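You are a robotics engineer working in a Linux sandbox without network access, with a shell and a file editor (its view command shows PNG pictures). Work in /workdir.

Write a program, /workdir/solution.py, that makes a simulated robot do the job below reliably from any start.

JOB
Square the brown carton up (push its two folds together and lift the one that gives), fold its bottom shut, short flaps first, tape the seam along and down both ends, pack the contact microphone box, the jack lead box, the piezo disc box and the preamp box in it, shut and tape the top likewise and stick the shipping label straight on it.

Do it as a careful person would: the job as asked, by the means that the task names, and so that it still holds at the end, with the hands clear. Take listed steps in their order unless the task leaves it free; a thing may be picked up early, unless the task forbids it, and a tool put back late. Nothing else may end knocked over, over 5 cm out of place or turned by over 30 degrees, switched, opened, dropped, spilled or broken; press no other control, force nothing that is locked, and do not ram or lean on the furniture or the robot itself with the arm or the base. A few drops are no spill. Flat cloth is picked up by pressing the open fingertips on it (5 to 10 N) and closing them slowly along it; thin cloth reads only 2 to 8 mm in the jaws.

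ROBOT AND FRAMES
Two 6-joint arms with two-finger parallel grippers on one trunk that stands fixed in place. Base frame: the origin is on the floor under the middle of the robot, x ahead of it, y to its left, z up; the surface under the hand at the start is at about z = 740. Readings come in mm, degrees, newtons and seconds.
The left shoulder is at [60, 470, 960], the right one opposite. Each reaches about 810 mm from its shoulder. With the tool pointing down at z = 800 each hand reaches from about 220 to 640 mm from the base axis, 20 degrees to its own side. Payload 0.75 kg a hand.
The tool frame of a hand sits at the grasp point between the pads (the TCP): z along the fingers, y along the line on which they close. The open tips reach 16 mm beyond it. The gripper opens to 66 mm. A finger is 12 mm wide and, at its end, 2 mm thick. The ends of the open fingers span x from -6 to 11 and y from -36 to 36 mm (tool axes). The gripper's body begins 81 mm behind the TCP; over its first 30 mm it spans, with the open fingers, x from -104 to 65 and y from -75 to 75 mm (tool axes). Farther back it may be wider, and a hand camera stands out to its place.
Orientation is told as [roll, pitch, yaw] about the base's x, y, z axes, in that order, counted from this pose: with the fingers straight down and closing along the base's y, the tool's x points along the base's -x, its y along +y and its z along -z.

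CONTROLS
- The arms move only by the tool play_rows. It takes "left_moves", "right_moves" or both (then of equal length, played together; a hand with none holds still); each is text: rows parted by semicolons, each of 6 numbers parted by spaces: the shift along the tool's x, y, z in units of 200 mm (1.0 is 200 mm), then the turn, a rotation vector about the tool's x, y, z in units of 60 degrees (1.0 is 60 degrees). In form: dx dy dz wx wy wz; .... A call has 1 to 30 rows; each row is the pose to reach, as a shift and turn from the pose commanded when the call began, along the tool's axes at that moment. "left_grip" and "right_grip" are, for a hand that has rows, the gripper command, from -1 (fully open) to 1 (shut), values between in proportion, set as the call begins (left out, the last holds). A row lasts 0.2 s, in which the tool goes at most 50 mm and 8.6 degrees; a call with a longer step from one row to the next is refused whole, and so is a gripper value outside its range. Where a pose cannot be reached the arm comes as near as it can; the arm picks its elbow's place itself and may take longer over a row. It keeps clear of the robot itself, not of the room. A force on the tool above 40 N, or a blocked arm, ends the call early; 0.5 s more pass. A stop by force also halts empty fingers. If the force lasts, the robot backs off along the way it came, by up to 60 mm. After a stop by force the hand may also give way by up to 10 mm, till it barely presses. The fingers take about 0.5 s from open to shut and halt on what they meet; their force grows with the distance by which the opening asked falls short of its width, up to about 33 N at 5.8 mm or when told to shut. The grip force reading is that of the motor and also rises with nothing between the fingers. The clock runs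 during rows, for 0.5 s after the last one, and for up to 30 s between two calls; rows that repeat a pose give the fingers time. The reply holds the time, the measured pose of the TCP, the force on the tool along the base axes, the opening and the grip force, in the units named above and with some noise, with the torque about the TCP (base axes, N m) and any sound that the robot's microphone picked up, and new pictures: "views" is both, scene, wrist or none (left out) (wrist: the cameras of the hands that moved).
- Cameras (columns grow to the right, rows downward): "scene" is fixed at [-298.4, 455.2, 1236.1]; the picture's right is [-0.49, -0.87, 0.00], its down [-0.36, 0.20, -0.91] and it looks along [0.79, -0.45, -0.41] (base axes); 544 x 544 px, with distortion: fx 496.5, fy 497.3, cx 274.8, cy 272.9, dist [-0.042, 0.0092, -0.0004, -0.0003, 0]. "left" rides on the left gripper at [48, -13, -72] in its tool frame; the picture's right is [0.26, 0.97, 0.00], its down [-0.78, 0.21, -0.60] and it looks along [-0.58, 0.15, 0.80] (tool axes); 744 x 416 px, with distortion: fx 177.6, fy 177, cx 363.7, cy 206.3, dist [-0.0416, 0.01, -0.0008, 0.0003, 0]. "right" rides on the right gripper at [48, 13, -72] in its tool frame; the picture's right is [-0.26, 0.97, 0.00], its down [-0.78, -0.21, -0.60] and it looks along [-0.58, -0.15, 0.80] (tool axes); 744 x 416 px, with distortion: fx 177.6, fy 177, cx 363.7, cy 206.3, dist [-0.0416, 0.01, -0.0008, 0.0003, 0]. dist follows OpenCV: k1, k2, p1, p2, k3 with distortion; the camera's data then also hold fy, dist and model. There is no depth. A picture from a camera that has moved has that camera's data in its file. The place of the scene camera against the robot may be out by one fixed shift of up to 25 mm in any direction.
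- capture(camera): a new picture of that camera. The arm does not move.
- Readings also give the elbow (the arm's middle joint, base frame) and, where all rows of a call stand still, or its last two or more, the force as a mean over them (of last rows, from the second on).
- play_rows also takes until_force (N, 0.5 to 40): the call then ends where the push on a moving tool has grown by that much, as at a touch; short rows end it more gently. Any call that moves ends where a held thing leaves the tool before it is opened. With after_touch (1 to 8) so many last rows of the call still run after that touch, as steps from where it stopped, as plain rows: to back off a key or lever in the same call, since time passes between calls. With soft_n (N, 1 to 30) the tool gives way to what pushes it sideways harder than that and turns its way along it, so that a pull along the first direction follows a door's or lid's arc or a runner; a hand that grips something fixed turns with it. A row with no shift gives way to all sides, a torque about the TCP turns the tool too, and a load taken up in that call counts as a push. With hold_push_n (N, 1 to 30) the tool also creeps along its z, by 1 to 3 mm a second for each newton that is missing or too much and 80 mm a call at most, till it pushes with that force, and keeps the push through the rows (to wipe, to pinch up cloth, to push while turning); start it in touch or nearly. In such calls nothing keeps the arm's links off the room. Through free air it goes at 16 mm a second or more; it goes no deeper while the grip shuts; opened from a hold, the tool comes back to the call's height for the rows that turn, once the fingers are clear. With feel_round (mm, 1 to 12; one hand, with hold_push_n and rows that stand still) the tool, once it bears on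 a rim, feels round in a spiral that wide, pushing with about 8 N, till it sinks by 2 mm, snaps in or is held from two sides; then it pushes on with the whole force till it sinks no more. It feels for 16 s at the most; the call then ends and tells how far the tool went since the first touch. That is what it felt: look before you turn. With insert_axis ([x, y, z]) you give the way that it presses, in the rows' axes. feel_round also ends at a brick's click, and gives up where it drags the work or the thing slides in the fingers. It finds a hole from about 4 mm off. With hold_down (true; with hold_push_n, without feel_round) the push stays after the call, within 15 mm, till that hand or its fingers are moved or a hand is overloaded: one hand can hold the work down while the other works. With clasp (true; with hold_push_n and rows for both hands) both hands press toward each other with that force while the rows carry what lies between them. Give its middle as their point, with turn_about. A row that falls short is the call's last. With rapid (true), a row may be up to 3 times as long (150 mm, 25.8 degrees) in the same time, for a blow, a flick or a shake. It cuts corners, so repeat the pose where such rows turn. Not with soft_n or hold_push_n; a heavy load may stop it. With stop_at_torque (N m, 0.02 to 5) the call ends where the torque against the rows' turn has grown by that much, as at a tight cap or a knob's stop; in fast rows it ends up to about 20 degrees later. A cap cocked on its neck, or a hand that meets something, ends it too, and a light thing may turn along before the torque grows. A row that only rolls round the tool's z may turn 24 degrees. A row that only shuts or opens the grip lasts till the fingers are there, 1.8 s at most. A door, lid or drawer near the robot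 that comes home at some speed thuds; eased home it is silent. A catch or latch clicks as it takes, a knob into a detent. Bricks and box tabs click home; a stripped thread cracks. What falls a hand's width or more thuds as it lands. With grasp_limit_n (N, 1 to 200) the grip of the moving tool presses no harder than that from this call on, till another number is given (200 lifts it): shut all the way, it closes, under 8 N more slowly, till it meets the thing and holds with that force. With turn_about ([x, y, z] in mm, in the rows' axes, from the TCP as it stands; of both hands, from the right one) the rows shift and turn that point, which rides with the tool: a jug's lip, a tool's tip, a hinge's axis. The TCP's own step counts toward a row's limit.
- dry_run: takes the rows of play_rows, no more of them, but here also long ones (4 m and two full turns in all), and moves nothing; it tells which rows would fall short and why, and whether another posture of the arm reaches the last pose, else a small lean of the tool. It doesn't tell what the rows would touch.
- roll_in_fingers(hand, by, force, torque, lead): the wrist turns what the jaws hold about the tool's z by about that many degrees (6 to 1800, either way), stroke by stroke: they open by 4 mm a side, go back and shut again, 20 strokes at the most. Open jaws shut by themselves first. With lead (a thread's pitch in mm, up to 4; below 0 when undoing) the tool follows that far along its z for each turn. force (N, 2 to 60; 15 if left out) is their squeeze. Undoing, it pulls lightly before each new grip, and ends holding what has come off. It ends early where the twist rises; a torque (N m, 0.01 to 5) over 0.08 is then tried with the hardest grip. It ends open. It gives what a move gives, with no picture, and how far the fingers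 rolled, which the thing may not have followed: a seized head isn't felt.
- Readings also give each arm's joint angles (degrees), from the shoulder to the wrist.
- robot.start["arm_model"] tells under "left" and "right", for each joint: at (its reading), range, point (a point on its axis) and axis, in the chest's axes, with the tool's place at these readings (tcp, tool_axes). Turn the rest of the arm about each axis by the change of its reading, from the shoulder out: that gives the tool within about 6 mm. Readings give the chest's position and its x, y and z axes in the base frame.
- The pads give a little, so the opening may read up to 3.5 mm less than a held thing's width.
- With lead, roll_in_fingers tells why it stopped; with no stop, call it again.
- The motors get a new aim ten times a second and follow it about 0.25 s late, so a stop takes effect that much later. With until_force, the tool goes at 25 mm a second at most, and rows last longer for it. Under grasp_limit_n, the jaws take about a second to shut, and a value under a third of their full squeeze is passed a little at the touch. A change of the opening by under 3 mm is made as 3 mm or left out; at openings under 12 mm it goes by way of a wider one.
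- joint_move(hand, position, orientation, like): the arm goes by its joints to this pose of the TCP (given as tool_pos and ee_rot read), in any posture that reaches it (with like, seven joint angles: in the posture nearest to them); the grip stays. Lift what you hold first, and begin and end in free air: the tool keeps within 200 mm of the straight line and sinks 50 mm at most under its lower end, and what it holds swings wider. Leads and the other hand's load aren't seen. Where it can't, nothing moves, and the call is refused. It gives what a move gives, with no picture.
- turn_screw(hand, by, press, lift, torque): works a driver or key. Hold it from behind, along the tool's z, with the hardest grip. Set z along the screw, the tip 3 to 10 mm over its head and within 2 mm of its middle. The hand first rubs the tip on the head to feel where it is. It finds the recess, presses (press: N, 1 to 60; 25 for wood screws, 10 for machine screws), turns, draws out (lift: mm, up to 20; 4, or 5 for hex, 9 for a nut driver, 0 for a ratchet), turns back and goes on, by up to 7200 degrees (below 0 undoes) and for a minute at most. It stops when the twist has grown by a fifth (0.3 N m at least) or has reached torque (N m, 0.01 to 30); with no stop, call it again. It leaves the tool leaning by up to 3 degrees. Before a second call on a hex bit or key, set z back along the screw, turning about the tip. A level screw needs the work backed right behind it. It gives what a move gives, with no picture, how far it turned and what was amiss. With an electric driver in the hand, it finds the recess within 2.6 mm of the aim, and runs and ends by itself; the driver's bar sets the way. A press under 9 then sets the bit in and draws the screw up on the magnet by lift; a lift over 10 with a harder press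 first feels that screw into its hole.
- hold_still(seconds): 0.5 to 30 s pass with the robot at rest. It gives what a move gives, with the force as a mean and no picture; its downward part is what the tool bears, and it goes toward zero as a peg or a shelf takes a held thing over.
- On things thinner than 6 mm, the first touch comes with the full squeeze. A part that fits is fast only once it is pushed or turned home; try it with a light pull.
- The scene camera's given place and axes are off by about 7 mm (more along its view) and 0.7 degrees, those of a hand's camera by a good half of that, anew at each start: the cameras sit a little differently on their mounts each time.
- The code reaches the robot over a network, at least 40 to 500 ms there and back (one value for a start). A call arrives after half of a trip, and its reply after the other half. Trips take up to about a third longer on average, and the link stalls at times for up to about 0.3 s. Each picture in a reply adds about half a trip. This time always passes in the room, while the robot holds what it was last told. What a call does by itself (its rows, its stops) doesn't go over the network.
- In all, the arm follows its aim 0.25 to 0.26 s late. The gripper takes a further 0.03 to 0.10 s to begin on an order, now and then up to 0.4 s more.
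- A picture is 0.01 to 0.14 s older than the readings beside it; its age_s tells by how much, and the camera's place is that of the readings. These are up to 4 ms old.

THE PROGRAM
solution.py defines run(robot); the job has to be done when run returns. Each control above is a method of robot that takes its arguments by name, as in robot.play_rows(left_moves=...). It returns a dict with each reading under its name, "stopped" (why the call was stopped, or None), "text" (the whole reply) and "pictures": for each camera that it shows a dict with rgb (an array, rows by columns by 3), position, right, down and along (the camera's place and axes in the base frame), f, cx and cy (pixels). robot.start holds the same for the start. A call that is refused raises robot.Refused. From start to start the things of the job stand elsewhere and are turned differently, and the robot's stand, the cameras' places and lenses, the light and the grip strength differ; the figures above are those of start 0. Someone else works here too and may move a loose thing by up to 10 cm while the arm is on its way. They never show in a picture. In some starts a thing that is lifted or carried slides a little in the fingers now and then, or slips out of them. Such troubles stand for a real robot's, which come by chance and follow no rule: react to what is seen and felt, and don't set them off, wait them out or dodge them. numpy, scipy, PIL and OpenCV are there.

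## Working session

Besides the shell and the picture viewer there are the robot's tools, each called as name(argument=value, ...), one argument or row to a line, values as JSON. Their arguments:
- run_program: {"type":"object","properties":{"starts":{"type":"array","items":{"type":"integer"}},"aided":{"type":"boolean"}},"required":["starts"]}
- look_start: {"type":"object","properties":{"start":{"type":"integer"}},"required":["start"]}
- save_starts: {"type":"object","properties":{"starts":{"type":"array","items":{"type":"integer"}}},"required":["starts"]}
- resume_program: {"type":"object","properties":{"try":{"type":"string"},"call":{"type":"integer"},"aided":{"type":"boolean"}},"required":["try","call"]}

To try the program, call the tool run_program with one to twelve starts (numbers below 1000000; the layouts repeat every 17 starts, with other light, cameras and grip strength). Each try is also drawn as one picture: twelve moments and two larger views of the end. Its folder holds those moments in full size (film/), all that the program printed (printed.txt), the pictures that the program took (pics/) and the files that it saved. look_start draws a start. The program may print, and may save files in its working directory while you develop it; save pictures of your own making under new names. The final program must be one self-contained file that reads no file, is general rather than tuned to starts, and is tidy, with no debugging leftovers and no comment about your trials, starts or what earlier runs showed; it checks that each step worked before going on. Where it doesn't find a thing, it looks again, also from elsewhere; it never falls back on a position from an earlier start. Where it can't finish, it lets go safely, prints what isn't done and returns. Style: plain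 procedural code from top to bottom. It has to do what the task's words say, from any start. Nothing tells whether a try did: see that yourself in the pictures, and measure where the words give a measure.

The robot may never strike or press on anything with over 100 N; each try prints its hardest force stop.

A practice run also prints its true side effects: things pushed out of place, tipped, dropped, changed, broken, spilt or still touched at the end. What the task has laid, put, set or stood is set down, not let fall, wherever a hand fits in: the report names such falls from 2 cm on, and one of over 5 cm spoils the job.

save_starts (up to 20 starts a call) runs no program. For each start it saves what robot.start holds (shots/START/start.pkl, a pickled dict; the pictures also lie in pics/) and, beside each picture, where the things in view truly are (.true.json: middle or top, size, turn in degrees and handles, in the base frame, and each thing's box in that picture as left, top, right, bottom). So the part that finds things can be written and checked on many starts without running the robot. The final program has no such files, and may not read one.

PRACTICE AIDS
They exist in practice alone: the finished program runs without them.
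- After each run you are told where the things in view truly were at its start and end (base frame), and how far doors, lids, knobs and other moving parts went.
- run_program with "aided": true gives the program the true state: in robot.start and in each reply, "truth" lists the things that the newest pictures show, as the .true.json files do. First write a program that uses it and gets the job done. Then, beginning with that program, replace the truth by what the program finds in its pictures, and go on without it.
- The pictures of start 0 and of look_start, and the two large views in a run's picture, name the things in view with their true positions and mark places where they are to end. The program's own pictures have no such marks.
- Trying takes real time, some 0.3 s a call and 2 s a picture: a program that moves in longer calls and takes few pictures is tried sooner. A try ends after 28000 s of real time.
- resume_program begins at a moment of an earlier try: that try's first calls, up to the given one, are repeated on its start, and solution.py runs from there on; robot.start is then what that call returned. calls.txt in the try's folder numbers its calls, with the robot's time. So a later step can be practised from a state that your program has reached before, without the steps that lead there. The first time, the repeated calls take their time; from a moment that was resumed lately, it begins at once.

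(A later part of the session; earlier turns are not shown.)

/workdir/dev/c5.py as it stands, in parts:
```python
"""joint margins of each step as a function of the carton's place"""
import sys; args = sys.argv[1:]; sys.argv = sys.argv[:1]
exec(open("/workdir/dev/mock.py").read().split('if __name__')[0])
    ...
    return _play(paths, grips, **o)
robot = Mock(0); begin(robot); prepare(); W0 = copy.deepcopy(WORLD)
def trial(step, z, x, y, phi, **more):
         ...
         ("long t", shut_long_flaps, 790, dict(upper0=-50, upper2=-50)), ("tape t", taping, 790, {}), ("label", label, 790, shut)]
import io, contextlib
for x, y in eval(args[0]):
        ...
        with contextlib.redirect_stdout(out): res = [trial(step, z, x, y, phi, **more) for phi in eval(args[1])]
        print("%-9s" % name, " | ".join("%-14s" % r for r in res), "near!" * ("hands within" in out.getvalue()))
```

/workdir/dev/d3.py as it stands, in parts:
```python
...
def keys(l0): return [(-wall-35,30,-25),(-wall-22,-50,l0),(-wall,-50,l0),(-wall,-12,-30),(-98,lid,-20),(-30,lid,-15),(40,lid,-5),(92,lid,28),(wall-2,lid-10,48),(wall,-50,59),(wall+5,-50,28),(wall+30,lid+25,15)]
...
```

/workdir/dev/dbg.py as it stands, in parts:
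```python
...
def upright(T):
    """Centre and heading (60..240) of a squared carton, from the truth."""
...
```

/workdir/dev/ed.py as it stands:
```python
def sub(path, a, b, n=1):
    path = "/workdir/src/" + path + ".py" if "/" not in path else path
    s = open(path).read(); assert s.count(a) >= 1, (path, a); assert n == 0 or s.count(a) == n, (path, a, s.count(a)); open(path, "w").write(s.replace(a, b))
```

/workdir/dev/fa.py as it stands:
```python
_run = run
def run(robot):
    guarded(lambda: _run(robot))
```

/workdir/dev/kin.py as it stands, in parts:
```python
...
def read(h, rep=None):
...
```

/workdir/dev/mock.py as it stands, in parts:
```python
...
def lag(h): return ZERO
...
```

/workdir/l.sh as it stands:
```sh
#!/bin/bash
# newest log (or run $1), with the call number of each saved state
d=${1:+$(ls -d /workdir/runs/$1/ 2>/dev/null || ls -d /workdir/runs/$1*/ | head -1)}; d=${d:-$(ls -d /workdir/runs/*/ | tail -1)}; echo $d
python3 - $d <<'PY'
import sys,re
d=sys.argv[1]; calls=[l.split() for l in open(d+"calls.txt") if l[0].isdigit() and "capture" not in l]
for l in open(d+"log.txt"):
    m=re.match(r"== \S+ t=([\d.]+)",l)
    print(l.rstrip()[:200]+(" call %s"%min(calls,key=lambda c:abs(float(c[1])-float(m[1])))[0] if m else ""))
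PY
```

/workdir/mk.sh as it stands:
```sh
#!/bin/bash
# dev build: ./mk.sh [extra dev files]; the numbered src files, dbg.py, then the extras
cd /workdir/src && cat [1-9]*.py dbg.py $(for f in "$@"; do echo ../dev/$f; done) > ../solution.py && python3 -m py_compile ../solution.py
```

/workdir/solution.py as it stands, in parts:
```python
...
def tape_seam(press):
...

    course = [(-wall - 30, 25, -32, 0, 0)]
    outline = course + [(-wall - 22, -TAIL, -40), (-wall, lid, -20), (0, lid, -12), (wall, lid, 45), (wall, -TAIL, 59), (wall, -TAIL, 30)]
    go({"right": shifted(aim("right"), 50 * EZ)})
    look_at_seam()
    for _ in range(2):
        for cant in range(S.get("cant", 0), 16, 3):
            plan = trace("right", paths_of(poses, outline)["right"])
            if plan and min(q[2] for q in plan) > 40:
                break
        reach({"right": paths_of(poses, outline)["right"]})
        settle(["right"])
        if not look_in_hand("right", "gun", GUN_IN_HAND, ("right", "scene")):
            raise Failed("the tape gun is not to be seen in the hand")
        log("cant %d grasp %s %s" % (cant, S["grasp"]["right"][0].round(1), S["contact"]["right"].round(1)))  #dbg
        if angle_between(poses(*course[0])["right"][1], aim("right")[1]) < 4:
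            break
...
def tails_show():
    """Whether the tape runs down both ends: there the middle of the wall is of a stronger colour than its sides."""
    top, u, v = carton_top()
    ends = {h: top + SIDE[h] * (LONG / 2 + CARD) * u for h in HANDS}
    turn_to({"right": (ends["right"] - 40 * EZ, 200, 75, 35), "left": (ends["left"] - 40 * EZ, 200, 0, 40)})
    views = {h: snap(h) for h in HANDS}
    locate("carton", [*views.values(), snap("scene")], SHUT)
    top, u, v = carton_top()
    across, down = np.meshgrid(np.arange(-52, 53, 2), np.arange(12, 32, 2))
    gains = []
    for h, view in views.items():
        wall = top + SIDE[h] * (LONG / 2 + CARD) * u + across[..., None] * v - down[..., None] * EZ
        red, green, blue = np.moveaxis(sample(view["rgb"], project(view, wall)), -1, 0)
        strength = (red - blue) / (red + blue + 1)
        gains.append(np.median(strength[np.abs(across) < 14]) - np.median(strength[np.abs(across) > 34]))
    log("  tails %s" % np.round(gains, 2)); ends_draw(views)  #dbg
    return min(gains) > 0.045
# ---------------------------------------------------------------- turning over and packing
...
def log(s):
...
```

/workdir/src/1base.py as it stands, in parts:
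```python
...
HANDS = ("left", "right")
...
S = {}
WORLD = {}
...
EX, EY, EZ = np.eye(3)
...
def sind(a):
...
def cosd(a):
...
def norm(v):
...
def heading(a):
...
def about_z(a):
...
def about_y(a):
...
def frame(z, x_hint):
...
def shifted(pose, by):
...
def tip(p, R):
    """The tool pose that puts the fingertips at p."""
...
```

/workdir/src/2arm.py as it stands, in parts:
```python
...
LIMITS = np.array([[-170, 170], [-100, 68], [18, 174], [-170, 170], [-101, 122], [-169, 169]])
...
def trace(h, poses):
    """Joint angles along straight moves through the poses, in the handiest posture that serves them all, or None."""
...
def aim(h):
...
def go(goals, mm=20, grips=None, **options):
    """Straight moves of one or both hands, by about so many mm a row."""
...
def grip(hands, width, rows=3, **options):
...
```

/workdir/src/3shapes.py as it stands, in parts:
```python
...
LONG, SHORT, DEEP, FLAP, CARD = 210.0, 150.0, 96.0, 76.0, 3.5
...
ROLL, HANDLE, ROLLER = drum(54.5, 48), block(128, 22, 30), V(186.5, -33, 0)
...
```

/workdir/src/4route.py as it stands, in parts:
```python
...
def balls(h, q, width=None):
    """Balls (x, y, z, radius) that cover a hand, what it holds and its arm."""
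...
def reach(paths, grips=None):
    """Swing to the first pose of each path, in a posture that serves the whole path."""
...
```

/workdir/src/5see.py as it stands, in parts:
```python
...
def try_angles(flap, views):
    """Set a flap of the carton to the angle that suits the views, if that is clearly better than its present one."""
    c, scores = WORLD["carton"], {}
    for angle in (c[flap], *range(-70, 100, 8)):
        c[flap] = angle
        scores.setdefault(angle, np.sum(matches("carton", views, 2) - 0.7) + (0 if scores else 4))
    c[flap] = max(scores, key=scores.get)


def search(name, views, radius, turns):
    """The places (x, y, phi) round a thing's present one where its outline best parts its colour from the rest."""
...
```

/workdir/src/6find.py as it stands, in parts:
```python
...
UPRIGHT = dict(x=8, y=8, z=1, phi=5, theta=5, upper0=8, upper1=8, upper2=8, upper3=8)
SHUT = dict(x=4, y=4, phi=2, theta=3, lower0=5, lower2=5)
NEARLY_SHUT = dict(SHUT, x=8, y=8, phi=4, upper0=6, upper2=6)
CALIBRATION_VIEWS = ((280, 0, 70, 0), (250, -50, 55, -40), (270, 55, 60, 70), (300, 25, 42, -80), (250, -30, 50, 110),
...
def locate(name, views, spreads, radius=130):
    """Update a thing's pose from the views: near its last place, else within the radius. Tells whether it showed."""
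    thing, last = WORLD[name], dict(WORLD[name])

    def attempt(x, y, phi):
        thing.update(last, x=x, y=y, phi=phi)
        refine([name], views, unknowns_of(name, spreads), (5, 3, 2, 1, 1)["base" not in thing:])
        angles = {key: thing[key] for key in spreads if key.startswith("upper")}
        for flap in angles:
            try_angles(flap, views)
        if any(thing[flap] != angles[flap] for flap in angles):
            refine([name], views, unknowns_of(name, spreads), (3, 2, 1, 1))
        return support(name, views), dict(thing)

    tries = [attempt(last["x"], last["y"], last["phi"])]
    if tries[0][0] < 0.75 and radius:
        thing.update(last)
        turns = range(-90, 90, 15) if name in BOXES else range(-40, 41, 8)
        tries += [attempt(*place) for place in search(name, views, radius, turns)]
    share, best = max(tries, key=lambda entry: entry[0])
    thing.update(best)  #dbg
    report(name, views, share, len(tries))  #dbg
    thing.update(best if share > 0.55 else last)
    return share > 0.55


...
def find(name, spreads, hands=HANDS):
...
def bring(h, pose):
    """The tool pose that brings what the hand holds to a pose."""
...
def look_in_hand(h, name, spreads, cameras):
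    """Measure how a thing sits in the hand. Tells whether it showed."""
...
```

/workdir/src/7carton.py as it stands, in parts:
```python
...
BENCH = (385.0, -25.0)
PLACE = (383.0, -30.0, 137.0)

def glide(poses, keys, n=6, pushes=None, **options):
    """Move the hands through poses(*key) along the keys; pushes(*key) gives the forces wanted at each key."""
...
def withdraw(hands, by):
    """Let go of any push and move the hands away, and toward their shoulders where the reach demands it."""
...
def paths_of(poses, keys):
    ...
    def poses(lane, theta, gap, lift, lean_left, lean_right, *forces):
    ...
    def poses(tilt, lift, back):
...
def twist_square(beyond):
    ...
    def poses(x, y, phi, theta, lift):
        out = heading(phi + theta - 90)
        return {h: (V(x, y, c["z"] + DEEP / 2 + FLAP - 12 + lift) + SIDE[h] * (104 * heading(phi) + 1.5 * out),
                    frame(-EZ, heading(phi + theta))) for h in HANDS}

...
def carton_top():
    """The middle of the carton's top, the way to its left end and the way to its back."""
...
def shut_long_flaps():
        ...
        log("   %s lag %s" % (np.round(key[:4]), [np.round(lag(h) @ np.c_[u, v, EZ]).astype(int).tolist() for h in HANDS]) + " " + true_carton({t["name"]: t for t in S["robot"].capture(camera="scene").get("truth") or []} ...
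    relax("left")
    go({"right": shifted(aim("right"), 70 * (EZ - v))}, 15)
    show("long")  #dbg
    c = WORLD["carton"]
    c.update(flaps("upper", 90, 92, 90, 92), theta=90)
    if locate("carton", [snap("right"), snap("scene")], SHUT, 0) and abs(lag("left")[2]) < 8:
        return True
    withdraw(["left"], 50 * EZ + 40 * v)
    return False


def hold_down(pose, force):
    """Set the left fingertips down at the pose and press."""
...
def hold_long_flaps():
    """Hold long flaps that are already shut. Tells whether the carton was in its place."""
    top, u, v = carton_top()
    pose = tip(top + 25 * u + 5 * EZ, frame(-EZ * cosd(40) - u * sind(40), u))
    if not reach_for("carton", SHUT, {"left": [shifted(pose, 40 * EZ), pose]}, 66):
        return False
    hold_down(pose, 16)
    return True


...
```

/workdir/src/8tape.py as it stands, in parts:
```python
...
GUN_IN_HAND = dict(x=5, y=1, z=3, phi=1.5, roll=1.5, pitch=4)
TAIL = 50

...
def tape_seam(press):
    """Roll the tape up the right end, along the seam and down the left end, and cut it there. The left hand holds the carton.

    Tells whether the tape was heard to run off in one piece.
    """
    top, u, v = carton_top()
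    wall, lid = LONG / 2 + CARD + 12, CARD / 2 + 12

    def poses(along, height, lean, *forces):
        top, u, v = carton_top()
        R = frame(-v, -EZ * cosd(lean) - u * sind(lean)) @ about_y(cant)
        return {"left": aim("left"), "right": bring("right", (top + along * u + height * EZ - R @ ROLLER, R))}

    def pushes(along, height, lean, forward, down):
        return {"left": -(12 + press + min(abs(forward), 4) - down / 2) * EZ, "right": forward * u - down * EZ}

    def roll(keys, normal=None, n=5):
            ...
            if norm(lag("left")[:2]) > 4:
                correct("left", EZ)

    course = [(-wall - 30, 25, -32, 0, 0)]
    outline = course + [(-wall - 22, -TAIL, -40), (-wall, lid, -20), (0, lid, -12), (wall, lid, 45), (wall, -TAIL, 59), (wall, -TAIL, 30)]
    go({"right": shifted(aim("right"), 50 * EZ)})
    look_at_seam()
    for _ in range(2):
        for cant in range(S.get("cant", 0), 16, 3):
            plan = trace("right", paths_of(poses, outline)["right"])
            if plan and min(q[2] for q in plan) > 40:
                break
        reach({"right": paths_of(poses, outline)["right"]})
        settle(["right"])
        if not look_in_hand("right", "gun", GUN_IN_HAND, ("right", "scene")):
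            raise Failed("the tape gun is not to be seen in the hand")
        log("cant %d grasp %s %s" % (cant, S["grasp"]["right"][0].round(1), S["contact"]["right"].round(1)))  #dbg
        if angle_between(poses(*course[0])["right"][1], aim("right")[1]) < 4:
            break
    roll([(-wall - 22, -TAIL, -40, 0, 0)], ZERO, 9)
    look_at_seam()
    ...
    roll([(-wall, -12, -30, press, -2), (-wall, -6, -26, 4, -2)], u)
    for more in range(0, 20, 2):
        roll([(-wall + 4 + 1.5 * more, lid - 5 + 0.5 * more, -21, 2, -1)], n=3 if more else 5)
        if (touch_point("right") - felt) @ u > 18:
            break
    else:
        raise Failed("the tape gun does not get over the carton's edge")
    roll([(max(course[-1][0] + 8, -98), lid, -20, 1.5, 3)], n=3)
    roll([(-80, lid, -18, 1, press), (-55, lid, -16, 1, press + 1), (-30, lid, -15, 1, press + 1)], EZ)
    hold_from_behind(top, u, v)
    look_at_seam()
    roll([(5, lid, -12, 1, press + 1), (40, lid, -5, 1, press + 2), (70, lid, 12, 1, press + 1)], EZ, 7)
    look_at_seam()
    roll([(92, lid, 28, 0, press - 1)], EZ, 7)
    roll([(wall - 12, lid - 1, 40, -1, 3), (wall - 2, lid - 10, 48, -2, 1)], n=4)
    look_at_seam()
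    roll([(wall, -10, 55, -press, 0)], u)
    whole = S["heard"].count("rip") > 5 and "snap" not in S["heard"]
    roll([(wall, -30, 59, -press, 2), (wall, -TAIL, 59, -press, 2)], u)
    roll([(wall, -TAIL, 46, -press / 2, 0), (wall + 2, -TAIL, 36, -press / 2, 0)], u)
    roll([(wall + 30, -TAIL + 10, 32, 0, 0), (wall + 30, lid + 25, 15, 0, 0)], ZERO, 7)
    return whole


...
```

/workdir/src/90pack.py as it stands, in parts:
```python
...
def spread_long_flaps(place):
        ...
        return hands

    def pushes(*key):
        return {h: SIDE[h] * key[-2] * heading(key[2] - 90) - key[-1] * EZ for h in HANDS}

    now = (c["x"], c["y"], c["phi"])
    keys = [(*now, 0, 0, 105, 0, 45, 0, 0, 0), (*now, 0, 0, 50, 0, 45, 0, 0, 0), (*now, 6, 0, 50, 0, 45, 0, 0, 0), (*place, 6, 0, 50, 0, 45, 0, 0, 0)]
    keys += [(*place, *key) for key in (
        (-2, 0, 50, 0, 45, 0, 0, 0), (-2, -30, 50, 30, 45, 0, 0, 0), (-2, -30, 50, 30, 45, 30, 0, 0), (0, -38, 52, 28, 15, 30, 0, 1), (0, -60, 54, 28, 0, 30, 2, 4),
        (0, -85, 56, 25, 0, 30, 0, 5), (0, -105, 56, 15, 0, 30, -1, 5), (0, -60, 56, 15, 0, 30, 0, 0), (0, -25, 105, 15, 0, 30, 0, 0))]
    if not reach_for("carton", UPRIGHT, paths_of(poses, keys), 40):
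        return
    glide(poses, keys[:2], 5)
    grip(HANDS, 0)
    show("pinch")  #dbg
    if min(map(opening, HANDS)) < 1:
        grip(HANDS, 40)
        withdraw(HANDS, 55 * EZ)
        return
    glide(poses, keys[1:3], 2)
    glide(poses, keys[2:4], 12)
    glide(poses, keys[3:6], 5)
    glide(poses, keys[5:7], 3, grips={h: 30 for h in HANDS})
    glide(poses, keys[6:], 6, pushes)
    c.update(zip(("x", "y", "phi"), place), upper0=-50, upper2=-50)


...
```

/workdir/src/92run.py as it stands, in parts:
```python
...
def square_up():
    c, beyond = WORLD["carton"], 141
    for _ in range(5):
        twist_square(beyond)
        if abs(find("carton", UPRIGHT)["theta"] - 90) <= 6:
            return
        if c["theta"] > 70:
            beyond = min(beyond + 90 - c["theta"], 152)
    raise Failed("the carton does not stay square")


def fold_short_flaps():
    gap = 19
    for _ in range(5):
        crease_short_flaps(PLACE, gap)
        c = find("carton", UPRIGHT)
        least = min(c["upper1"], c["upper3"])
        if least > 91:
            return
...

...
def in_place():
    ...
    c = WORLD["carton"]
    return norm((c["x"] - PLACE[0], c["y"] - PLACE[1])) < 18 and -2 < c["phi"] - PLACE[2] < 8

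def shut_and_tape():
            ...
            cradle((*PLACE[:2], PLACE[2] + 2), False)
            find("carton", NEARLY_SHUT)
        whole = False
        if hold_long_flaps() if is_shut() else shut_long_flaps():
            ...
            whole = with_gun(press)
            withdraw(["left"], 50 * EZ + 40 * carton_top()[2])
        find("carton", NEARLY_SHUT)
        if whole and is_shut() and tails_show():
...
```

View /workdir/v/m.png

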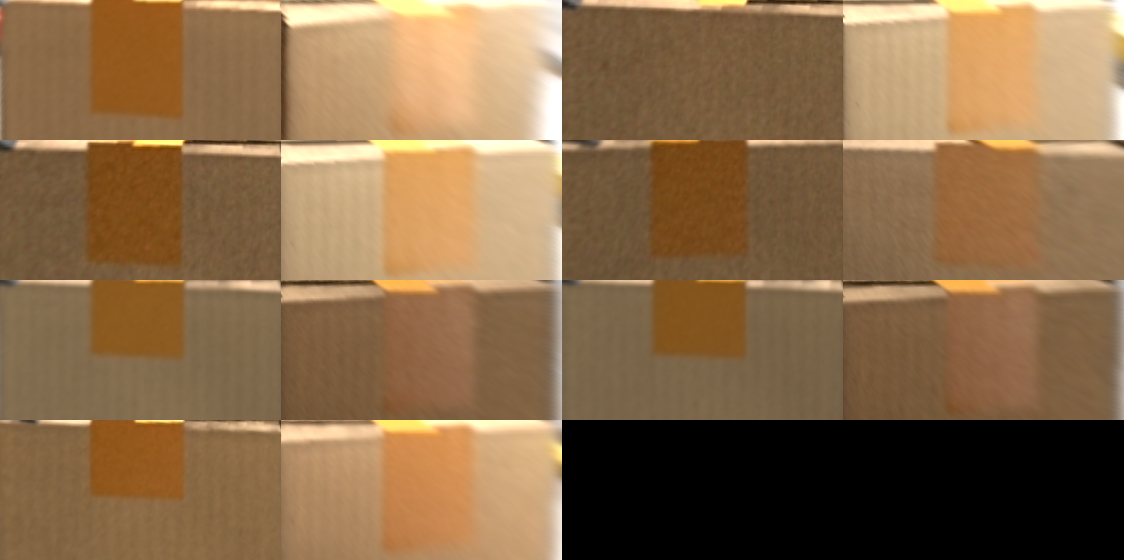

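```bash
cd /workdir && ./l.sh 083_start7 | sed -n '/== shut t/,/== taped t/p' | cut -c1-170; ./l.sh 083_start4 | sed -n '/== shut t/,/== taped t/p' | grep -v "see#" | cut -c1-150 | tail -22
```

```text
== shut t=399.2 call 195
  see#73 gun 0.91 [457,-338,769] phi 10
  see#75 gun 0.90 [457,-338,769] phi 10 tilt 0 || err [3, 2, 0] yaw 0 tilt 0
gun t=419.6 | r [462,-336,762] off [1,2,0] F [-3,-2,6] w 21.8
  see#77 gun 0.75 [-3,-1,-1] phi 1 tilt 8 || err [3, 2, 0] yaw -9 tilt 8
== gun t=423.2 call 209
  see#78 carton 0.88 [385,-31,866] phi 140 th 93 90/92/90/92 || [384,-33,864] yaw -40 tilt 90 phi 140 th 92 b 90/91/90/90 t ?/-1/?/?
  see#80 gun 0.78 [0,0,-0] phi -0 tilt 89 || err [1, 2, -1] yaw 40 tilt 90
cant 0 grasp [ 1.8  0.6 -7.7] [146.3  31.6 110.8]
  -142 -50 -40 read [-138,-1,-52] F [0,-1,-1] w 21.8 true [-139,-1,-52] lean -40 tip -0 c [-1,-2] L[-1,-4,0]
  see#81 carton 0.90 [385,-31,866] phi 140 th 93 90/92/90/92 || [385,-33,864] yaw -40 tilt 90 phi 140 th 92 b 90/91/90/90 t ?/-1/?/?
  -130 -50 -40 read [-128,-3,-55] F [-11,12,-6] w 21.8 true [-131,-3,-56] lean -40 tip -0 c [-1,-3] L[-1,-5,1]
  -120 -50 -40 read [-113,-4,-49] F [-14,9,-6] w 22.8 true [-123,-5,-59] lean -36 tip 0 c [-1,-4] L[-1,-3,1] r
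  -120 -32 -38 read [-107,2,-26] F [-9,6,-9] w 23.1 true [-123,0,-41] lean -32 tip -0 c [-1,-4] L[-1,-3,0]
  -120 -12 -30 read [-104,-1,-11] F [-14,12,-5] w 23.4 true [-122,-1,-24] lean -23 tip -1 c [-1,-4] L[-1,-2,0]
  -120  -6 -26 read [-103,1,-5] F [-7,6,-7] w 23.4 true [-125,0,-18] lean -19 tip 0 c [-1,-4] L[-1,-2,0]
  -116   9 -21 read [-109,1,9] F [-5,6,-6] w 22.4 true [-118,1,4] lean -18 tip -1 c [-1,-4] L[-1,-2,0] r
  -114  10 -21 read [-108,1,11] F [-6,9,-3] w 22.4 true [-117,-1,6] lean -17 tip -1 c [-1,-4] L[-1,-2,0]
  -110  11 -21 read [-107,2,13] F [-7,11,-3] w 22.4 true [-115,1,9] lean -18 tip -1 c [-1,-4] L[-1,-2,0]
  -108  12 -21 read [-100,3,16] F [-5,11,-3] w 22.2 true [-97,7,15] lean -21 tip -3 c [-1,-4] L[-1,-2,0]
  -104  13 -21 read [-96,2,14] F [-6,12,-4] w 21.8 true [-97,5,12] lean -20 tip -2 c [-1,-4] L[-1,-2,1]
  -102  14 -21 read [-91,3,15] F [-7,12,-3] w 21.8 true [-93,6,14] lean -20 tip -2 c [-1,-4] L[-1,-2,0]
   -94  14 -20 read [-87,1,13] F [-6,9,0] w 21.8 true [-88,4,11] lean -19 tip -2 c [-1,-4] L[-1,-2,0]
   -80  14 -18 read [-80,0,12] F [-5,8,5] w 21.8 true [-79,4,12] lean -17 tip -3 c [-2,-5] L[-1,-1,0] r
   -55  14 -16 read [-54,-2,11] F [-5,9,5] w 21.8 true [-53,-1,10] lean -16 tip -1 c [-1,-6] L[-1,-1,0] r
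   -30  14 -15 read [-29,-1,10] F [-4,8,4] w 22.0 true [-27,-2,11] lean -16 tip -0 c [-1,-6] L[-1,-1,1] r
behind t=481.3 | l [409,25,929] off [-2,-2,2] F [0,0,24] w 66.0
  see#82 carton 0.87 [383,-31,866] phi 140 th 93 90/92/90/92 || [382,-35,864] yaw -40 tilt 90 phi 140 th 92 b 90/91/90/90 t 0/?/?/?
     5  14 -12 read [5,-2,10] F [-2,9,5] w 22.0 true [8,-4,11] lean -13 tip 0 c [-2,-3] L[1,3,-2] r
    40  14  -5 read [39,-2,11] F [-1,-4,-2] w 22.1 true [42,-3,11] lean -6 tip -0 c [-3,-3] L[0,3,-3] r
    70  14  12 read [67,2,11] F [-3,-5,3] w 21.8 true [67,-1,11] lean 13 tip 0 c [-2,-2] L[0,3,-3] r
  see#83 carton 0.88 [384,-32,866] phi 140 th 93 90/92/90/92 || [384,-34,864] yaw -40 tilt 90 phi 140 th 92 b 90/91/90/90 t 2/?/?/?
    92  14  28 read [86,2,12] F [-6,-8,1] w 21.8 true [83,-1,12] lean 30 tip 1 c [-1,-2] L[0,3,-3] r
   108  13  40 read [106,2,11] F [-8,-9,-3] w 21.8 true [106,-1,11] lean 40 tip 0 c [-1,-2] L[0,3,-3]
   118   4  48 read [120,1,-2] F [-9,-10,-6] w 21.8 true [118,-3,-1] lean 47 tip -0 c [-1,-2] L[0,3,-3]
  see#84 carton 0.88 [384,-30,866] phi 140 th 93 90/92/90/92 || [384,-34,864] yaw -40 tilt 90 phi 140 th 92 b 90/91/90/90 t 2/?/?/?
   120 -10  55 read [107,3,-13] F [-2,-7,-4] w 23.0 true [118,-5,-22] lean 49 tip 1 c [-2,-3] L[1,3,-3] r
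   120 -30  59 read [107,4,-29] F [-3,-7,-3] w 23.1 true [120,-4,-42] lean 52 tip 1 c [-2,-2] L[1,3,-3]
   120 -50  59 read [107,0,-48] F [4,-1,0] w 23.1 true [118,-11,-61] lean 53 tip 1 c [-2,-2] L[1,3,-3]
   120 -50  46 read [105,-3,-49] F [11,12,-6] w 23.1 true [121,-13,-59] lean 41 tip 2 c [-2,-2] L[1,3,-3]
   122 -50  36 read [111,-4,-49] F [10,12,-3] w 23.1 true [127,-15,-56] lean 30 tip 2 c [-2,-2] L[0,3,-2] snap
   150 -40  32 read [158,-2,-41] F [-7,-8,-6] w 23.1 true [175,-13,-45] lean 25 tip 2 c [-2,-2] L[0,3,-2]
   150  39  15 read [156,1,35] F [3,5,-5] w 22.9 true [170,0,35] lean 10 tip -0 c [-2,-2] L[0,3,-2]
== taped t=512.0 call 287
  -104  13 -21 read [-110,-1,12] F [-11,13,0] w 22.4 true [-120,-8,6] lean -16 tip -4 c [-4,-9] L[-1,0,-1]
  -102  14 -21 read [-105,0,16] F [-10,12,1] w 22.4 true [-99,-6,13] lean -19 tip -3 c [-4,-9] L[-1,0,-1]
   -98  15 -21 read [-88,0,15] F [-7,12,0] w 22.0 true [-91,-7,13] lean -20 tip -3 c [-4,-9] L[-1,0,-1]
   -90  14 -20 read [-83,-2,13] F [-7,12,3] w 22.0 true [-86,-8,10] lean -19 tip -3 c [-3,-10] L[-1,0,-1] r
   -80  14 -18 read [-78,-5,9] F [-3,6,3] w 22.0 true [-74,-14,11] lean -19 tip -2 c [-4,-11] L[-1,1,-1] r
   -55  14 -16 read [-55,-4,7] F [-5,8,8] w 22.4 true [-46,-17,11] lean -19 tip -0 c [-4,-11] L[-1,1,-1] r
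   -30  14 -15 read [-29,-1,6] F [-5,9,6] w 22.4 true [-21,-14,11] lean -18 tip -1 c [-4,-11] L[-1,0,-1] r
behind t=406.4 | l [410,30,931] off [-2,-2,3] F [-5,4,21] w 66.1
     5  14 -12 read [5,-2,7] F [-3,9,7] w 22.8 true [15,-16,10] lean -15 tip 0 c [-5,-6] L[0,2,-3] r
    40  14  -5 read [41,-1,8] F [-1,-2,2] w 22.8 true [50,-16,10] lean -7 tip 0 c [-5,-6] L[0,2,-3] r
    70  14  12 read [69,3,11] F [-2,-6,6] w 22.0 true [67,-14,11] lean 14 tip 1 c [-6,-2] L[1,2,-3] r
    92  14  28 read [78,1,10] F [-6,-9,0] w 22.0 true [75,-14,11] lean 32 tip 2 c [-4,-4] L[1,2,-3]
   108  13  40 read [113,-2,4] F [-8,-13,-7] w 22.0 true [112,-17,4] lean 39 tip 1 c [-4,-4] L[0,3,-3] r
   118   4  48 read [118,0,-4] F [-10,-13,-7] w 22.0 true [116,-14,-4] lean 47 tip -0 c [-4,-4] L[0,3,-3]
   120 -10  55 read [104,1,-15] F [-8,-12,-6] w 23.1 true [117,-17,-27] lean 49 tip 1 c [-4,-3] L[0,3,-3] r
   120 -30  59 read [105,5,-30] F [-10,-14,-4] w 23.1 true [117,-14,-43] lean 52 tip 1 c [-4,-3] L[0,2,-3]
   120 -50  59 read [105,4,-58] F [13,11,-4] w 23.1 true [118,-18,-71] lean 53 tip 1 c [-4,-3] L[0,2,-2]
   120 -50  46 read [112,-1,-38] F [12,14,-4] w 23.1 true [125,-21,-48] lean 41 tip 1 c [-4,-3] L[0,2,-3]
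   122 -50  36 read [113,-2,-47] F [9,13,-4] w 22.8 true [124,-14,-54] lean 32 tip -1 c [-4,-3] L[0,2,-3]
   150 -40  32 read [166,-4,-38] F [-6,-9,-6] w 22.8 true [174,-7,-43] lean 27 tip -3 c [-4,-3] L[1,2,-3]
   150  39  15 read [157,-2,35] F [3,4,-8] w 22.4 true [163,-5,33] lean 12 tip -3 c [-4,-3] L[1,2,-3]
== taped t=440.2 call 241
```

```bash
cd /workdir && for r in 083_start13 082_start1 077_start3 073_start0; do echo $r; ./l.sh $r | grep -A7 "   108  13  40" | grep -v "see#" | tail -7 | cut -c1-130; done
```

```text
083_start13
   108  13  40 read [119,-2,4] F [-6,-10,-7] w 22.0 true [119,-12,3] lean 39 tip 1 c [3,-8] L[1,2,-4] r
   118   4  48 read [122,-1,-4] F [-8,-10,-5] w 22.0 true [121,-10,-3] lean 48 tip -0 c [3,-8] L[1,2,-4]
   120 -10  55 read [113,-2,-14] F [-4,-10,-4] w 22.7 true [121,-15,-22] lean 50 tip 0 c [3,-8] L[1,2,-3] r
   120 -30  59 read [112,1,-31] F [5,1,-1] w 22.7 true [123,-16,-42] lean 55 tip 1 c [3,-8] L[1,2,-4] r
   120 -50  59 read [111,-4,-53] F [6,1,-1] w 23.0 true [123,-22,-66] lean 56 tip 2 c [3,-8] L[1,2,-4]
   120 -50  46 read [109,1,-48] F [11,11,-8] w 23.0 true [123,-20,-57] lean 45 tip 3 c [3,-8] L[1,2,-4]
   122 -50  36 read [113,-2,-50] F [8,9,-6] w 23.0 true [127,-20,-57] lean 34 tip 2 c [3,-8] L[0,4,-4]
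082_start1
   108  13  40 read [103,-1,13] F [-7,-9,-3] w 21.9 true [106,2,11] lean 41 tip -6 c [-2,8] L[-2,1,-1] r
   118   4  48 read [120,-3,-7] F [-8,-9,-6] w 21.9 true [120,1,-8] lean 46 tip -6 c [-2,8] L[-2,1,-1]
   120 -10  55 read [107,-4,-16] F [-3,-9,-5] w 22.8 true [119,-2,-29] lean 49 tip -5 c [-2,7] L[-2,1,-1] r
   120 -30  59 read [108,0,-34] F [1,-3,-2] w 23.0 true [119,-1,-48] lean 53 tip -4 c [-2,7] L[-2,1,-1] r
   120 -50  59 read [108,-2,-53] F [6,1,-1] w 23.0 true [119,-5,-67] lean 54 tip -4 c [-2,7] L[-2,1,-2]
   120 -50  50 read [107,0,-47] F [11,12,-6] w 23.0 true [118,-2,-60] lean 46 tip -4 c [-2,7] L[-2,1,-1]
   120 -50  42 read [108,-2,-48] F [10,11,-5] w 23.0 true [122,-4,-60] lean 37 tip -6 c [-1,8] L[-2,1,-1]
077_start3
   118   4  48 read [121,-1,-2] F [-6,-8,-5] w 21.8 true [123,0,-1] lean 48 tip -1 c [4,4]
   120 -10  55 read [109,-3,-17] F [-4,-9,-4] w 22.6 true [125,-3,-29] lean 48 tip -1 c [4,4] r
   120 -30  59 read [110,0,-36] F [5,0,-1] w 22.6 true [124,-3,-47] lean 53 tip 1 c [4,4] r
   120 -50  59 read [110,-1,-52] F [5,0,0] w 22.6 true [124,-5,-66] lean 54 tip 1 c [4,4]
   120 -50  50 read [108,2,-47] F [9,10,-6] w 22.6 true [124,-1,-59] lean 46 tip 1 c [4,4]
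   120 -50  42 read [109,-2,-50] F [9,12,-5] w 22.6 true [127,-4,-59] lean 37 tip 1 c [4,4]
   123 -50  35 read [112,0,-47] F [9,11,-4] w 22.6 true [131,-3,-54] lean 30 tip 1 c [4,4]
073_start0
   118   4  48 read [118,-5,-8] F [-9,-8,-4] w 21.7 true [118,-3,-8] lean 46 tip 0 c [0,1]
   120 -10  55 read [109,-2,-20] F [-5,-8,-2] w 22.2 true [119,2,-28] lean 49 tip -1 c [0,1] r
   120 -30  59 read [108,-1,-37] F [-5,-8,0] w 22.6 true [119,-3,-49] lean 53 tip 1 c [0,1] rsnap, r
   120 -52  59 read [107,-1,-54] F [7,0,0] w 22.6 true [119,-3,-66] lean 53 tip 1 c [0,1] snap, rsnap, r
   120 -52  50 read [105,-1,-50] F [12,11,-9] w 22.6 true [120,-5,-61] lean 46 tip 1 c [0,1]
   120 -52  42 read [106,-4,-50] F [10,10,-6] w 22.6 true [121,-7,-59] lean 37 tip 1 c [0,1]
   123 -52  35 read [113,-3,-51] F [10,9,-6] w 22.6 true [131,-8,-58] lean 29 tip 1 c [0,1]
```

```bash
cd /workdir && cp -r src src_bak_ctx9 && cat > /tmp/e.py <<'EOF'
exec(open("dev/ed.py").read())
sub("8tape", '''        strength = (red - blue) / (red + blue + 1)
        gains.append(np.median(strength[np.abs(across) < 14]) - np.median(strength[np.abs(across) > 34]))''',
'''        redness = np.log((red + 1) / (green + 1))
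        gains.append(np.median(redness[np.abs(across) < 16]) - np.median(redness[np.abs(across) > 30]))''')
sub("8tape", "np.arange(-52, 53, 2), np.arange(12, 32, 2)", "np.arange(-44, 45, 2), np.arange(12, 32, 2)")
sub("8tape", "return min(gains) > 0.045", "return min(gains) > 0.025")
sub("8tape", "there the middle of the wall is of a stronger colour than its sides", "there the middle of the wall is redder than its sides")
EOF
python3 /tmp/e.py && ./mk.sh fa.py && sed -e 's/^robot = Mock(0)/_tg = take_gun\ndef take_gun():\n    _tg(); hanging = frame(V(sind(50), 0, -cosd(50)), EX).T; carry("right", "gun", (hanging @ V(-1, 0, 8), hanging)); S["cant"] = 0\nrobot = Mock(0)/' dev/c5.py > dev/c7.py && sed -i 's/if plan and min(q\[2\] for q in plan) > 40:/if plan and min(q[2] for q in plan) > 0:/' solution.py && python3 dev/c7.py '[(383,-30),(383,-42),(375,-42)]' '[137,141,145]'
```

```text
== 383 -30 [137,141,145]
crease 1  l40(5) r22(1)  | l35(5) r18(1)  | l31(5) r13(1)  
crease 2  l39(5) r21(1)  | l35(5) r17(1)  | l31(5) r12(1)  
crease b  l32(5) r21(1)  | l28(5) r13(2)  | FAIL           
long b    l46(1) r46(2)  | l45(1) r48(2)  | l44(1) r50(2)  
tape b    l29(1) r7(2)   | l32(1) r12(1)  | l35(1) r14(2)  
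flip      l17(4) r10(4)  | l17(4) r10(4)  | l17(4) r10(4)  
move b    l50(1) r47(1)  | l50(1) r46(1)  | l48(5) r43(1)  
move t    l41(1) r38(1)  | l41(1) r38(1)  | l41(1) r36(1)  
hold      l38(1)         | l38(1)         | l37(1)         
spread    l28(1) r24(5)  | l31(1) r20(5)  | l33(1) r17(5)  
pack      l15(1)         | l15(1)         | l14(1)         
crease t  l24(5) r16(1)  | l20(5) r13(1)  | l16(5) r9(1)   
long t    l38(1) r25(2)  | l38(1) r27(2)  | l37(1) r29(2)  
tape t    l22(1) r4(1)   | l25(1) r2(1)   | l27(1) r10(1)  near!
label     l24(1) r31(4)  | l23(1) r27(4)  | l22(1) r24(4)  
== 383 -42 [137,141,145]
crease 1  l40(5) r23(1)  | l36(5) r20(1)  | l32(5) r16(1)  
crease 2  l39(1) r23(1)  | l36(5) r19(1)  | l32(5) r15(1)  
crease b  l32(5) r23(1)  | l28(5) r18(2)  | FAIL           
long b    l44(1) r45(2)  | l43(1) r46(2)  | l42(1) r48(2)  
tape b    FAIL           | l30(1) r10(1)  | l33(1) r16(2)  near!
flip      l17(4) r10(4)  | l17(4) r10(4)  | l17(4) r10(4)  
move b    l49(1) r47(1)  | l50(1) r47(1)  | l45(5) r44(1)  
move t    l40(1) r38(1)  | l41(1) r38(1)  | l41(1) r36(1)  
hold      l37(1)         | l36(1)         | l35(1)         
spread    l27(1) r22(5)  | l29(1) r18(5)  | l32(1) r15(5)  
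pack      l12(1)         | l12(1)         | l11(1)         
crease t  l24(5) r18(1)  | l20(5) r15(1)  | l17(5) r11(1)  
long t    l37(1) r24(2)  | l36(1) r25(2)  | l35(1) r27(2)  
tape t    l21(1) r3(1)   | l23(1) r7(1)   | l26(1) r11(1)  near!
label     l22(1) r29(4)  | l21(1) r26(4)  | l20(1) r23(4)  
== 375 -42 [137,141,145]
crease 1  l39(5) r25(1)  | l35(5) r22(1)  | l31(5) r18(1)  
crease 2  l38(5) r25(1)  | l35(5) r21(1)  | l31(5) r17(1)  
crease b  l31(5) r25(1)  | l27(5) r21(1)  | l23(5) r9(2)   
long b    l45(1) r44(2)  | l44(1) r45(2)  | l43(1) r47(2)  
tape b    FAIL           | l32(1) r10(1)  | l34(1) r22(1)  near!
flip      l17(4) r10(4)  | l17(4) r10(4)  | l17(4) r10(4)  
move b    l50(1) r47(1)  | l50(1) r47(1)  | l45(5) r46(1)  
move t    l41(1) r38(1)  | l41(1) r38(1)  | l41(1) r37(1)  
hold      l37(1)         | l37(1)         | l36(1)         
spread    l28(1) r22(5)  | l31(1) r18(5)  | l33(1) r15(5)  
pack      l13(1)         | l13(1)         | l12(1)         
crease t  l23(5) r19(1)  | l19(5) r16(1)  | l16(5) r13(1)  
long t    l37(1) r23(2)  | l37(1) r24(2)  | l36(1) r26(2)  
tape t    l22(1) r2(1)   | l25(1) r7(1)   | l27(1) r14(1)  near!
label     l22(1) r30(4)  | l21(1) r26(4)  | l20(1) r23(4)  
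```

```bash
cd /workdir && sed -i 's/"near!" \* ("hands within" in out.getvalue()))/sorted(set(l[l.index("hands"):][:75] for l in out.getvalue().splitlines() if "hands within" in l))[:3])/' dev/c7.py && python3 dev/c7.py '[(377,-38)]' '[141,145,149]'
```

```text
== 377 -38 [141,145,149]
crease 1  l35(5) r21(1)  | l31(5) r17(1)  | l27(5) r12(1)  []
crease 2  l35(5) r20(1)  | l31(5) r16(1)  | l27(5) r11(1)  []
crease b  l27(5) r20(1)  | l23(5) r3(2)   | FAIL           []
long b    l44(1) r46(2)  | l43(1) r48(2)  | l42(1) r50(2)  []
tape b    l32(1) r5(2)   | l35(1) r20(2)  | l37(1) r14(2)  ["hands within 4 ['tape_seam1398', 'roll1354', 'glide1037', 'play13']", "hands within 4 ['tape_seam1400', 'roll1354', 'glide1037', 'play13']"]
flip      l17(4) r10(4)  | l17(4) r10(4)  | l12(5) r10(4)  []
move b    l50(1) r47(1)  | l46(5) r45(1)  | l38(5) r42(1)  []
move t    l41(1) r38(1)  | l41(1) r37(1)  | l41(1) r35(1)  []
hold      l37(1)         | l36(1)         | l35(1)         []
spread    l31(1) r19(5)  | l33(1) r15(5)  | l35(1) r12(5)  []
pack      l14(1)         | l13(1)         | l13(1)         []
crease t  l20(5) r15(1)  | l16(5) r12(1)  | l13(5) r8(1)   []
long t    l37(1) r25(2)  | l36(1) r27(2)  | l35(1) r29(2)  []
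tape t    l25(1) r5(1)   | l27(1) r13(1)  | l29(1) r9(1)   ["hands within 3 ['tape_seam1398', 'roll1354', 'glide1037', 'play13']", "hands within 3 ['tape_seam1400', 'roll1354', 'glide1037', 'play13']", "hands within 4 ['tape_seam1398', 'roll1354', 'glide1037', 'play13']"]
label     l22(1) r27(4)  | l21(1) r23(4)  | l20(1) r26(1)  []
```

```bash
cd /workdir && cat > /tmp/e.py <<'EOF'
exec(open("dev/ed.py").read())
sub("7carton", "PLACE = (383.0, -30.0, 137.0)", "PLACE = (379.0, -36.0, 140.0)")
sub("7carton", "frame(-EZ, heading(phi + theta))) for h in HANDS}", "frame(-EZ, heading(phi + theta)) @ about_y(-14 * (h == \"left\"))) for h in HANDS}")
sub("7carton", "    withdraw([\"left\"], 50 * EZ + 40 * v)\n    return False", "    withdraw([\"left\"], 80 * EZ)\n    return False")
sub("7carton", '''    """Hold long flaps that are already shut. Tells whether the carton was in its place."""''', '''    """Hold long flaps that are already shut. Tells whether the hand bears on them."""''')
sub("7carton", '''[shifted(pose, 40 * EZ), pose]}, 66):
        return False
    hold_down(pose, 16)
    return True''', '''[shifted(pose, 75 * EZ), pose]}, 66):
        return False
    go({"left": shifted(pose, 25 * EZ)}, 10)
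    hold_down(pose, 16)
    if abs(lag("left")[2]) < 8:
        return True
    withdraw(["left"], 80 * EZ)
    return False''')
# vision
sub("5see", '''    """Set a flap of the carton to the angle that suits the views, if that is clearly better than its present one."""
    c, scores = WORLD["carton"], {}
    for angle in (c[flap], *range(-70, 100, 8)):''', '''    """Find how far a flap has sprung back toward upright. Its present angle stays unless another suits the views clearly better."""
    c, scores = WORLD["carton"], {}
    for angle in (c[flap], *np.arange(min(c[flap], 0) - 8, max(c[flap], 0) + 9, 8)):''')
sub("6find", '''    def attempt(x, y, phi):
        thing.update(last, x=x, y=y, phi=phi)''', '''    def attempt(**start):
        thing.update(last, **start)''')
sub("6find", '''for key in spreads if key.startswith("upper")}''', '''for key in spreads if spreads[key] == SPRUNG}''')
sub("6find", '''    tries = [attempt(last["x"], last["y"], last["phi"])]
    if tries[0][0] < 0.75 and radius:''', '''    tries = [attempt()]
    if "base" in thing:
        tries += [attempt(pitch=k * spreads["pitch"]) for k in (-2.2, 2.2)]
    elif tries[0][0] < 0.75 and radius:''')
sub("6find", "[attempt(*place) for place in search(name, views, radius, turns)]", "[attempt(x=x, y=y, phi=phi) for x, y, phi in search(name, views, radius, turns)]")
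sub("6find", '''NEARLY_SHUT = dict(SHUT, x=8, y=8, phi=4, upper0=6, upper2=6)''', '''SPRUNG = 9
SHORT_FOLDED = dict(UPRIGHT, upper1=SPRUNG, upper3=SPRUNG)
LONG_FOLDED = dict(SHUT, x=8, y=8, phi=4, upper0=SPRUNG, upper2=SPRUNG)''')
sub("92run", '''        c = find("carton", UPRIGHT)
        least''', '''        c = find("carton", SHORT_FOLDED)
        least''')
sub("92run", '''            find("carton", NEARLY_SHUT)
        whole = False''', '''            find("carton", UPRIGHT)
        whole = False''')
sub("92run", '''            withdraw(["left"], 50 * EZ + 40 * carton_top()[2])
        find("carton", NEARLY_SHUT)''', '''            withdraw(["left"], 80 * EZ)
        find("carton", LONG_FOLDED)''')
sub("92run", '''        find("carton", UPRIGHT)
        if max(c["upper0"], c["upper2"]) < -36:''', '''        find("carton", LONG_FOLDED)
        if max(c["upper0"], c["upper2"]) < -30:''')
sub("92run", "-2 < c[\"phi\"] - PLACE[2] < 8", "-4 < c[\"phi\"] - PLACE[2] < 8")
# spreading
sub("90pack", '''        (-2, 0, 50, 0, 45, 0, 0, 0), (-2, -30, 50, 30, 45, 0, 0, 0), (-2, -30, 50, 30, 45, 30, 0, 0), (0, -38, 52, 28, 15, 30, 0, 1), (0, -60, 54, 28, 0, 30, 2, 4),
        (0, -85, 56, 25, 0, 30, 0, 5), (0, -105, 56, 15, 0, 30, -1, 5), (0, -60, 56, 15, 0, 30, 0, 0), (0, -25, 105, 15, 0, 30, 0, 0))]''',
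'''        (-2, 0, 50, 0, 45, 0, 0, 0), (0, 9, 54, 0, 45, 30, 0, 0), (0, 9, 54, 0, 0, 30, 0, 0), (0, -14, 54, 10, 0, 30, 3, 0),
        (0, -38, 54, 24, 0, 30, 4, 2), (0, -60, 54, 28, 0, 30, 2, 4), (0, -85, 56, 25, 0, 30, 0, 5), (0, -105, 56, 15, 0, 30, -1, 5),
        (0, -60, 56, 15, 0, 30, 0, 0), (0, -25, 105, 15, 0, 30, 0, 0))]''')
sub("90pack", '''    glide(poses, keys[3:6], 5)
    glide(poses, keys[5:7], 3, grips={h: 30 for h in HANDS})
    glide(poses, keys[6:], 6, pushes)
''', '''    glide(poses, keys[3:5], 4)
    grip(HANDS, 30)
    glide(poses, keys[4:], 5, pushes)
''')
# taping
sub("8tape", '''    def poses(along, height, lean, *forces):
        top, u, v = carton_top()
        R = frame(-v, -EZ * cosd(lean) - u * sind(lean)) @ about_y(cant)
        return {"left": aim("left"), "right": bring("right", (top + along * u + height * EZ - R @ ROLLER, R))}
''', '''    def poses(along, height, lean, forward=0, down=0):
        top, u, v = carton_top()
        R = frame(-v, -EZ * cosd(lean) - u * sind(lean)) @ about_y(cant)
        roller = top + along * u + height * EZ - 0.8 * min(forward, 0) * v
        return {"left": aim("left"), "right": bring("right", (roller - R @ ROLLER, R))}

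    def choose_cant(keys):
        """Cant the roller as far as the arm's reach demands."""
        nonlocal cant
        for cant in range(0, 16, 2):
            plan = trace("right", paths_of(poses, keys)["right"])
            if plan and min(q[2] for q in plan) > 34:
                return
''')
sub("8tape", '''    wall, lid = LONG / 2 + CARD + 12, CARD / 2 + 12
''', '''    wall, lid, cant = LONG / 2 + CARD + 12, CARD / 2 + 12, 0
''')
sub("8tape", '''        for cant in range(S.get("cant", 0), 16, 3):
            plan = trace("right", paths_of(poses, outline)["right"])
            if plan and min(q[2] for q in plan) > 40:
                break
''', '''        choose_cant(outline)
''')
sub("8tape", '''    roll([(-80, lid, -18, 1, press), (-55, lid, -16, 1, press + 1), (-30, lid, -15, 1, press + 1)], EZ)
''', '''    roll([(-80, lid, -18, 1, press)], EZ)
    look_in_hand("right", "gun", GUN_ON_SEAM, ("right", "scene"))
    choose_cant(outline[3:])
    log("cant %d grasp %s %s" % (cant, S["grasp"]["right"][0].round(1), S["contact"]["right"].round(1)))  #dbg
    roll([(-55, lid, -16, 1, press + 1), (-30, lid, -15, 1, press + 1)], EZ)
''')
sub("8tape", "TAIL = 50", "GUN_ON_SEAM = dict(x=1, z=1, pitch=3)\nTAIL = 50")
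sub("8tape", '''    roll([(wall, -30, 59, -press, 2), (wall, -TAIL, 59, -press, 2)], u)''', '''    roll([(wall, -24, 58, -press, 2), (wall, -36, 59, -press - 0.5, 2), (wall, -TAIL, 59, -press, 2)], u)''')
EOF
python3 /tmp/e.py && ./mk.sh fa.py && python3 dev/mock.py 0 5 10 11 16 2>&1 | tail -20
```

```text
The carton is packed, taped and labelled.
mock 5 ok: 366 calls, t=888, cpu 5.4
call 103 hands within 2 ['with_gun1787', 'tape_seam1417', 'roll1372', 'glide1041']
call 104 hands within 3 ['with_gun1787', 'tape_seam1419', 'roll1372', 'glide1041']
call 299 hands within 4 ['with_gun1787', 'tape_seam1417', 'roll1372', 'glide1041']
call 300 hands within 3 ['with_gun1787', 'tape_seam1419', 'roll1372', 'glide1041']
The carton is packed, taped and labelled.
mock 10 ok: 368 calls, t=891, cpu 5.5
call 103 hands within 2 ['with_gun1787', 'tape_seam1417', 'roll1372', 'glide1041']
call 104 hands within 3 ['with_gun1787', 'tape_seam1419', 'roll1372', 'glide1041']
call 296 hands within 4 ['with_gun1787', 'tape_seam1417', 'roll1372', 'glide1041']
call 297 hands within 3 ['with_gun1787', 'tape_seam1419', 'roll1372', 'glide1041']
The carton is packed, taped and labelled.
mock 11 ok: 364 calls, t=883, cpu 5.6
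call 103 hands within 2 ['with_gun1787', 'tape_seam1417', 'roll1372', 'glide1041']
call 104 hands within 3 ['with_gun1787', 'tape_seam1419', 'roll1372', 'glide1041']
call 298 hands within 4 ['with_gun1787', 'tape_seam1417', 'roll1372', 'glide1041']
call 299 hands within 3 ['with_gun1787', 'tape_seam1419', 'roll1372', 'glide1041']
The carton is packed, taped and labelled.
mock 16 ok: 367 calls, t=880, cpu 5.4
```

```bash
cd /workdir && cat > dev/e2.py <<'EOF'
import sys; args = sys.argv[1:]; sys.argv = sys.argv[:1]
src = open("/workdir/dev/c7.py").read()
exec(src[:src.index("import io, contextlib")].replace('import sys; args = sys.argv[1:]; sys.argv = sys.argv[:1]', ''))
import io, contextlib
worst = []
_p = robot.play_rows
_drive = drive
def drive(plans, *a, **k):
    if len(plans) == 2 and len(S["held"]["right"]):
        for ql, qr in zip(plans["left"], plans["right"]):
            A, B = balls("left", ql, 66), balls("right", qr, 22)
            D = np.linalg.norm(A[:, None, :3] - B[:, :3], axis=2) - A[:, 3:] - B[:, 3]
            i, j = np.unravel_index(D.argmin(), D.shape); top, u, v = carton_top()
            worst.append((round(D.min()), int(i), int(j), ((A[i, :3] - top) @ np.c_[u, v, EZ]).round().tolist(), ((B[j, :3] - top) @ np.c_[u, v, EZ]).round().tolist()))
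    return _drive(plans, *a, **k)
def hold_from_behind(top, u, v):
    back = about_z(T) @ v
    side = tip(top + AL * u + AC * v + 4 * EZ, frame(-back * sind(LE) - EZ * cosd(LE), back))
    reach({"left": [side]}); worst.clear()
for T, AL, AC, LE in eval(args[0]):
    out = []
    for z in (864, 790):
      for phi in (138, 146):
        worst.clear()
        with contextlib.redirect_stdout(io.StringIO()): r = trial(taping, z, 379, -36, phi)
        q = S["q"]["left"]
        out.append("%s %s" % (min(worst)[0] if worst else None, np.minimum(q - LIMITS[:, 0], LIMITS[:, 1] - q).min().round()))
    print(T, AL, AC, LE, out, min(worst))
EOF
python3 dev/e2.py '[(17,15,52,52),(17,15,52,58),(17,15,57,56),(10,15,55,56),(24,15,55,56),(17,0,55,56)]'
```

```text
17 15 52 52 ['12 29.0', '5 35.0', '12 23.0', '5 28.0'] (5, 17, 24, [28.0, 94.0, 143.0], [26.0, -0.0, 128.0])
17 15 52 58 ['12 28.0', '12 34.0', '12 21.0', '12 26.0'] (12, 6, 26, [50.0, 47.0, 4.0], [44.0, -0.0, 20.0])
17 15 57 56 ['17 29.0', '16 35.0', '17 21.0', '16 27.0'] (16, 6, 26, [50.0, 52.0, 4.0], [44.0, -0.0, 20.0])
10 15 55 56 ['19 24.0', '18 31.0', '19 17.0', '18 23.0'] (18, 6, 26, [50.0, 54.0, 4.0], [48.0, -0.0, 20.0])
24 15 55 56 ['11 33.0', '10 38.0', '11 25.0', '10 30.0'] (10, 6, 26, [49.0, 45.0, 4.0], [48.0, -0.0, 20.0])
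17 0 55 56 ['15 26.0', '14 32.0', '15 19.0', '14 24.0'] (14, 6, 26, [35.0, 50.0, 4.0], [29.0, -0.0, 20.0])
```

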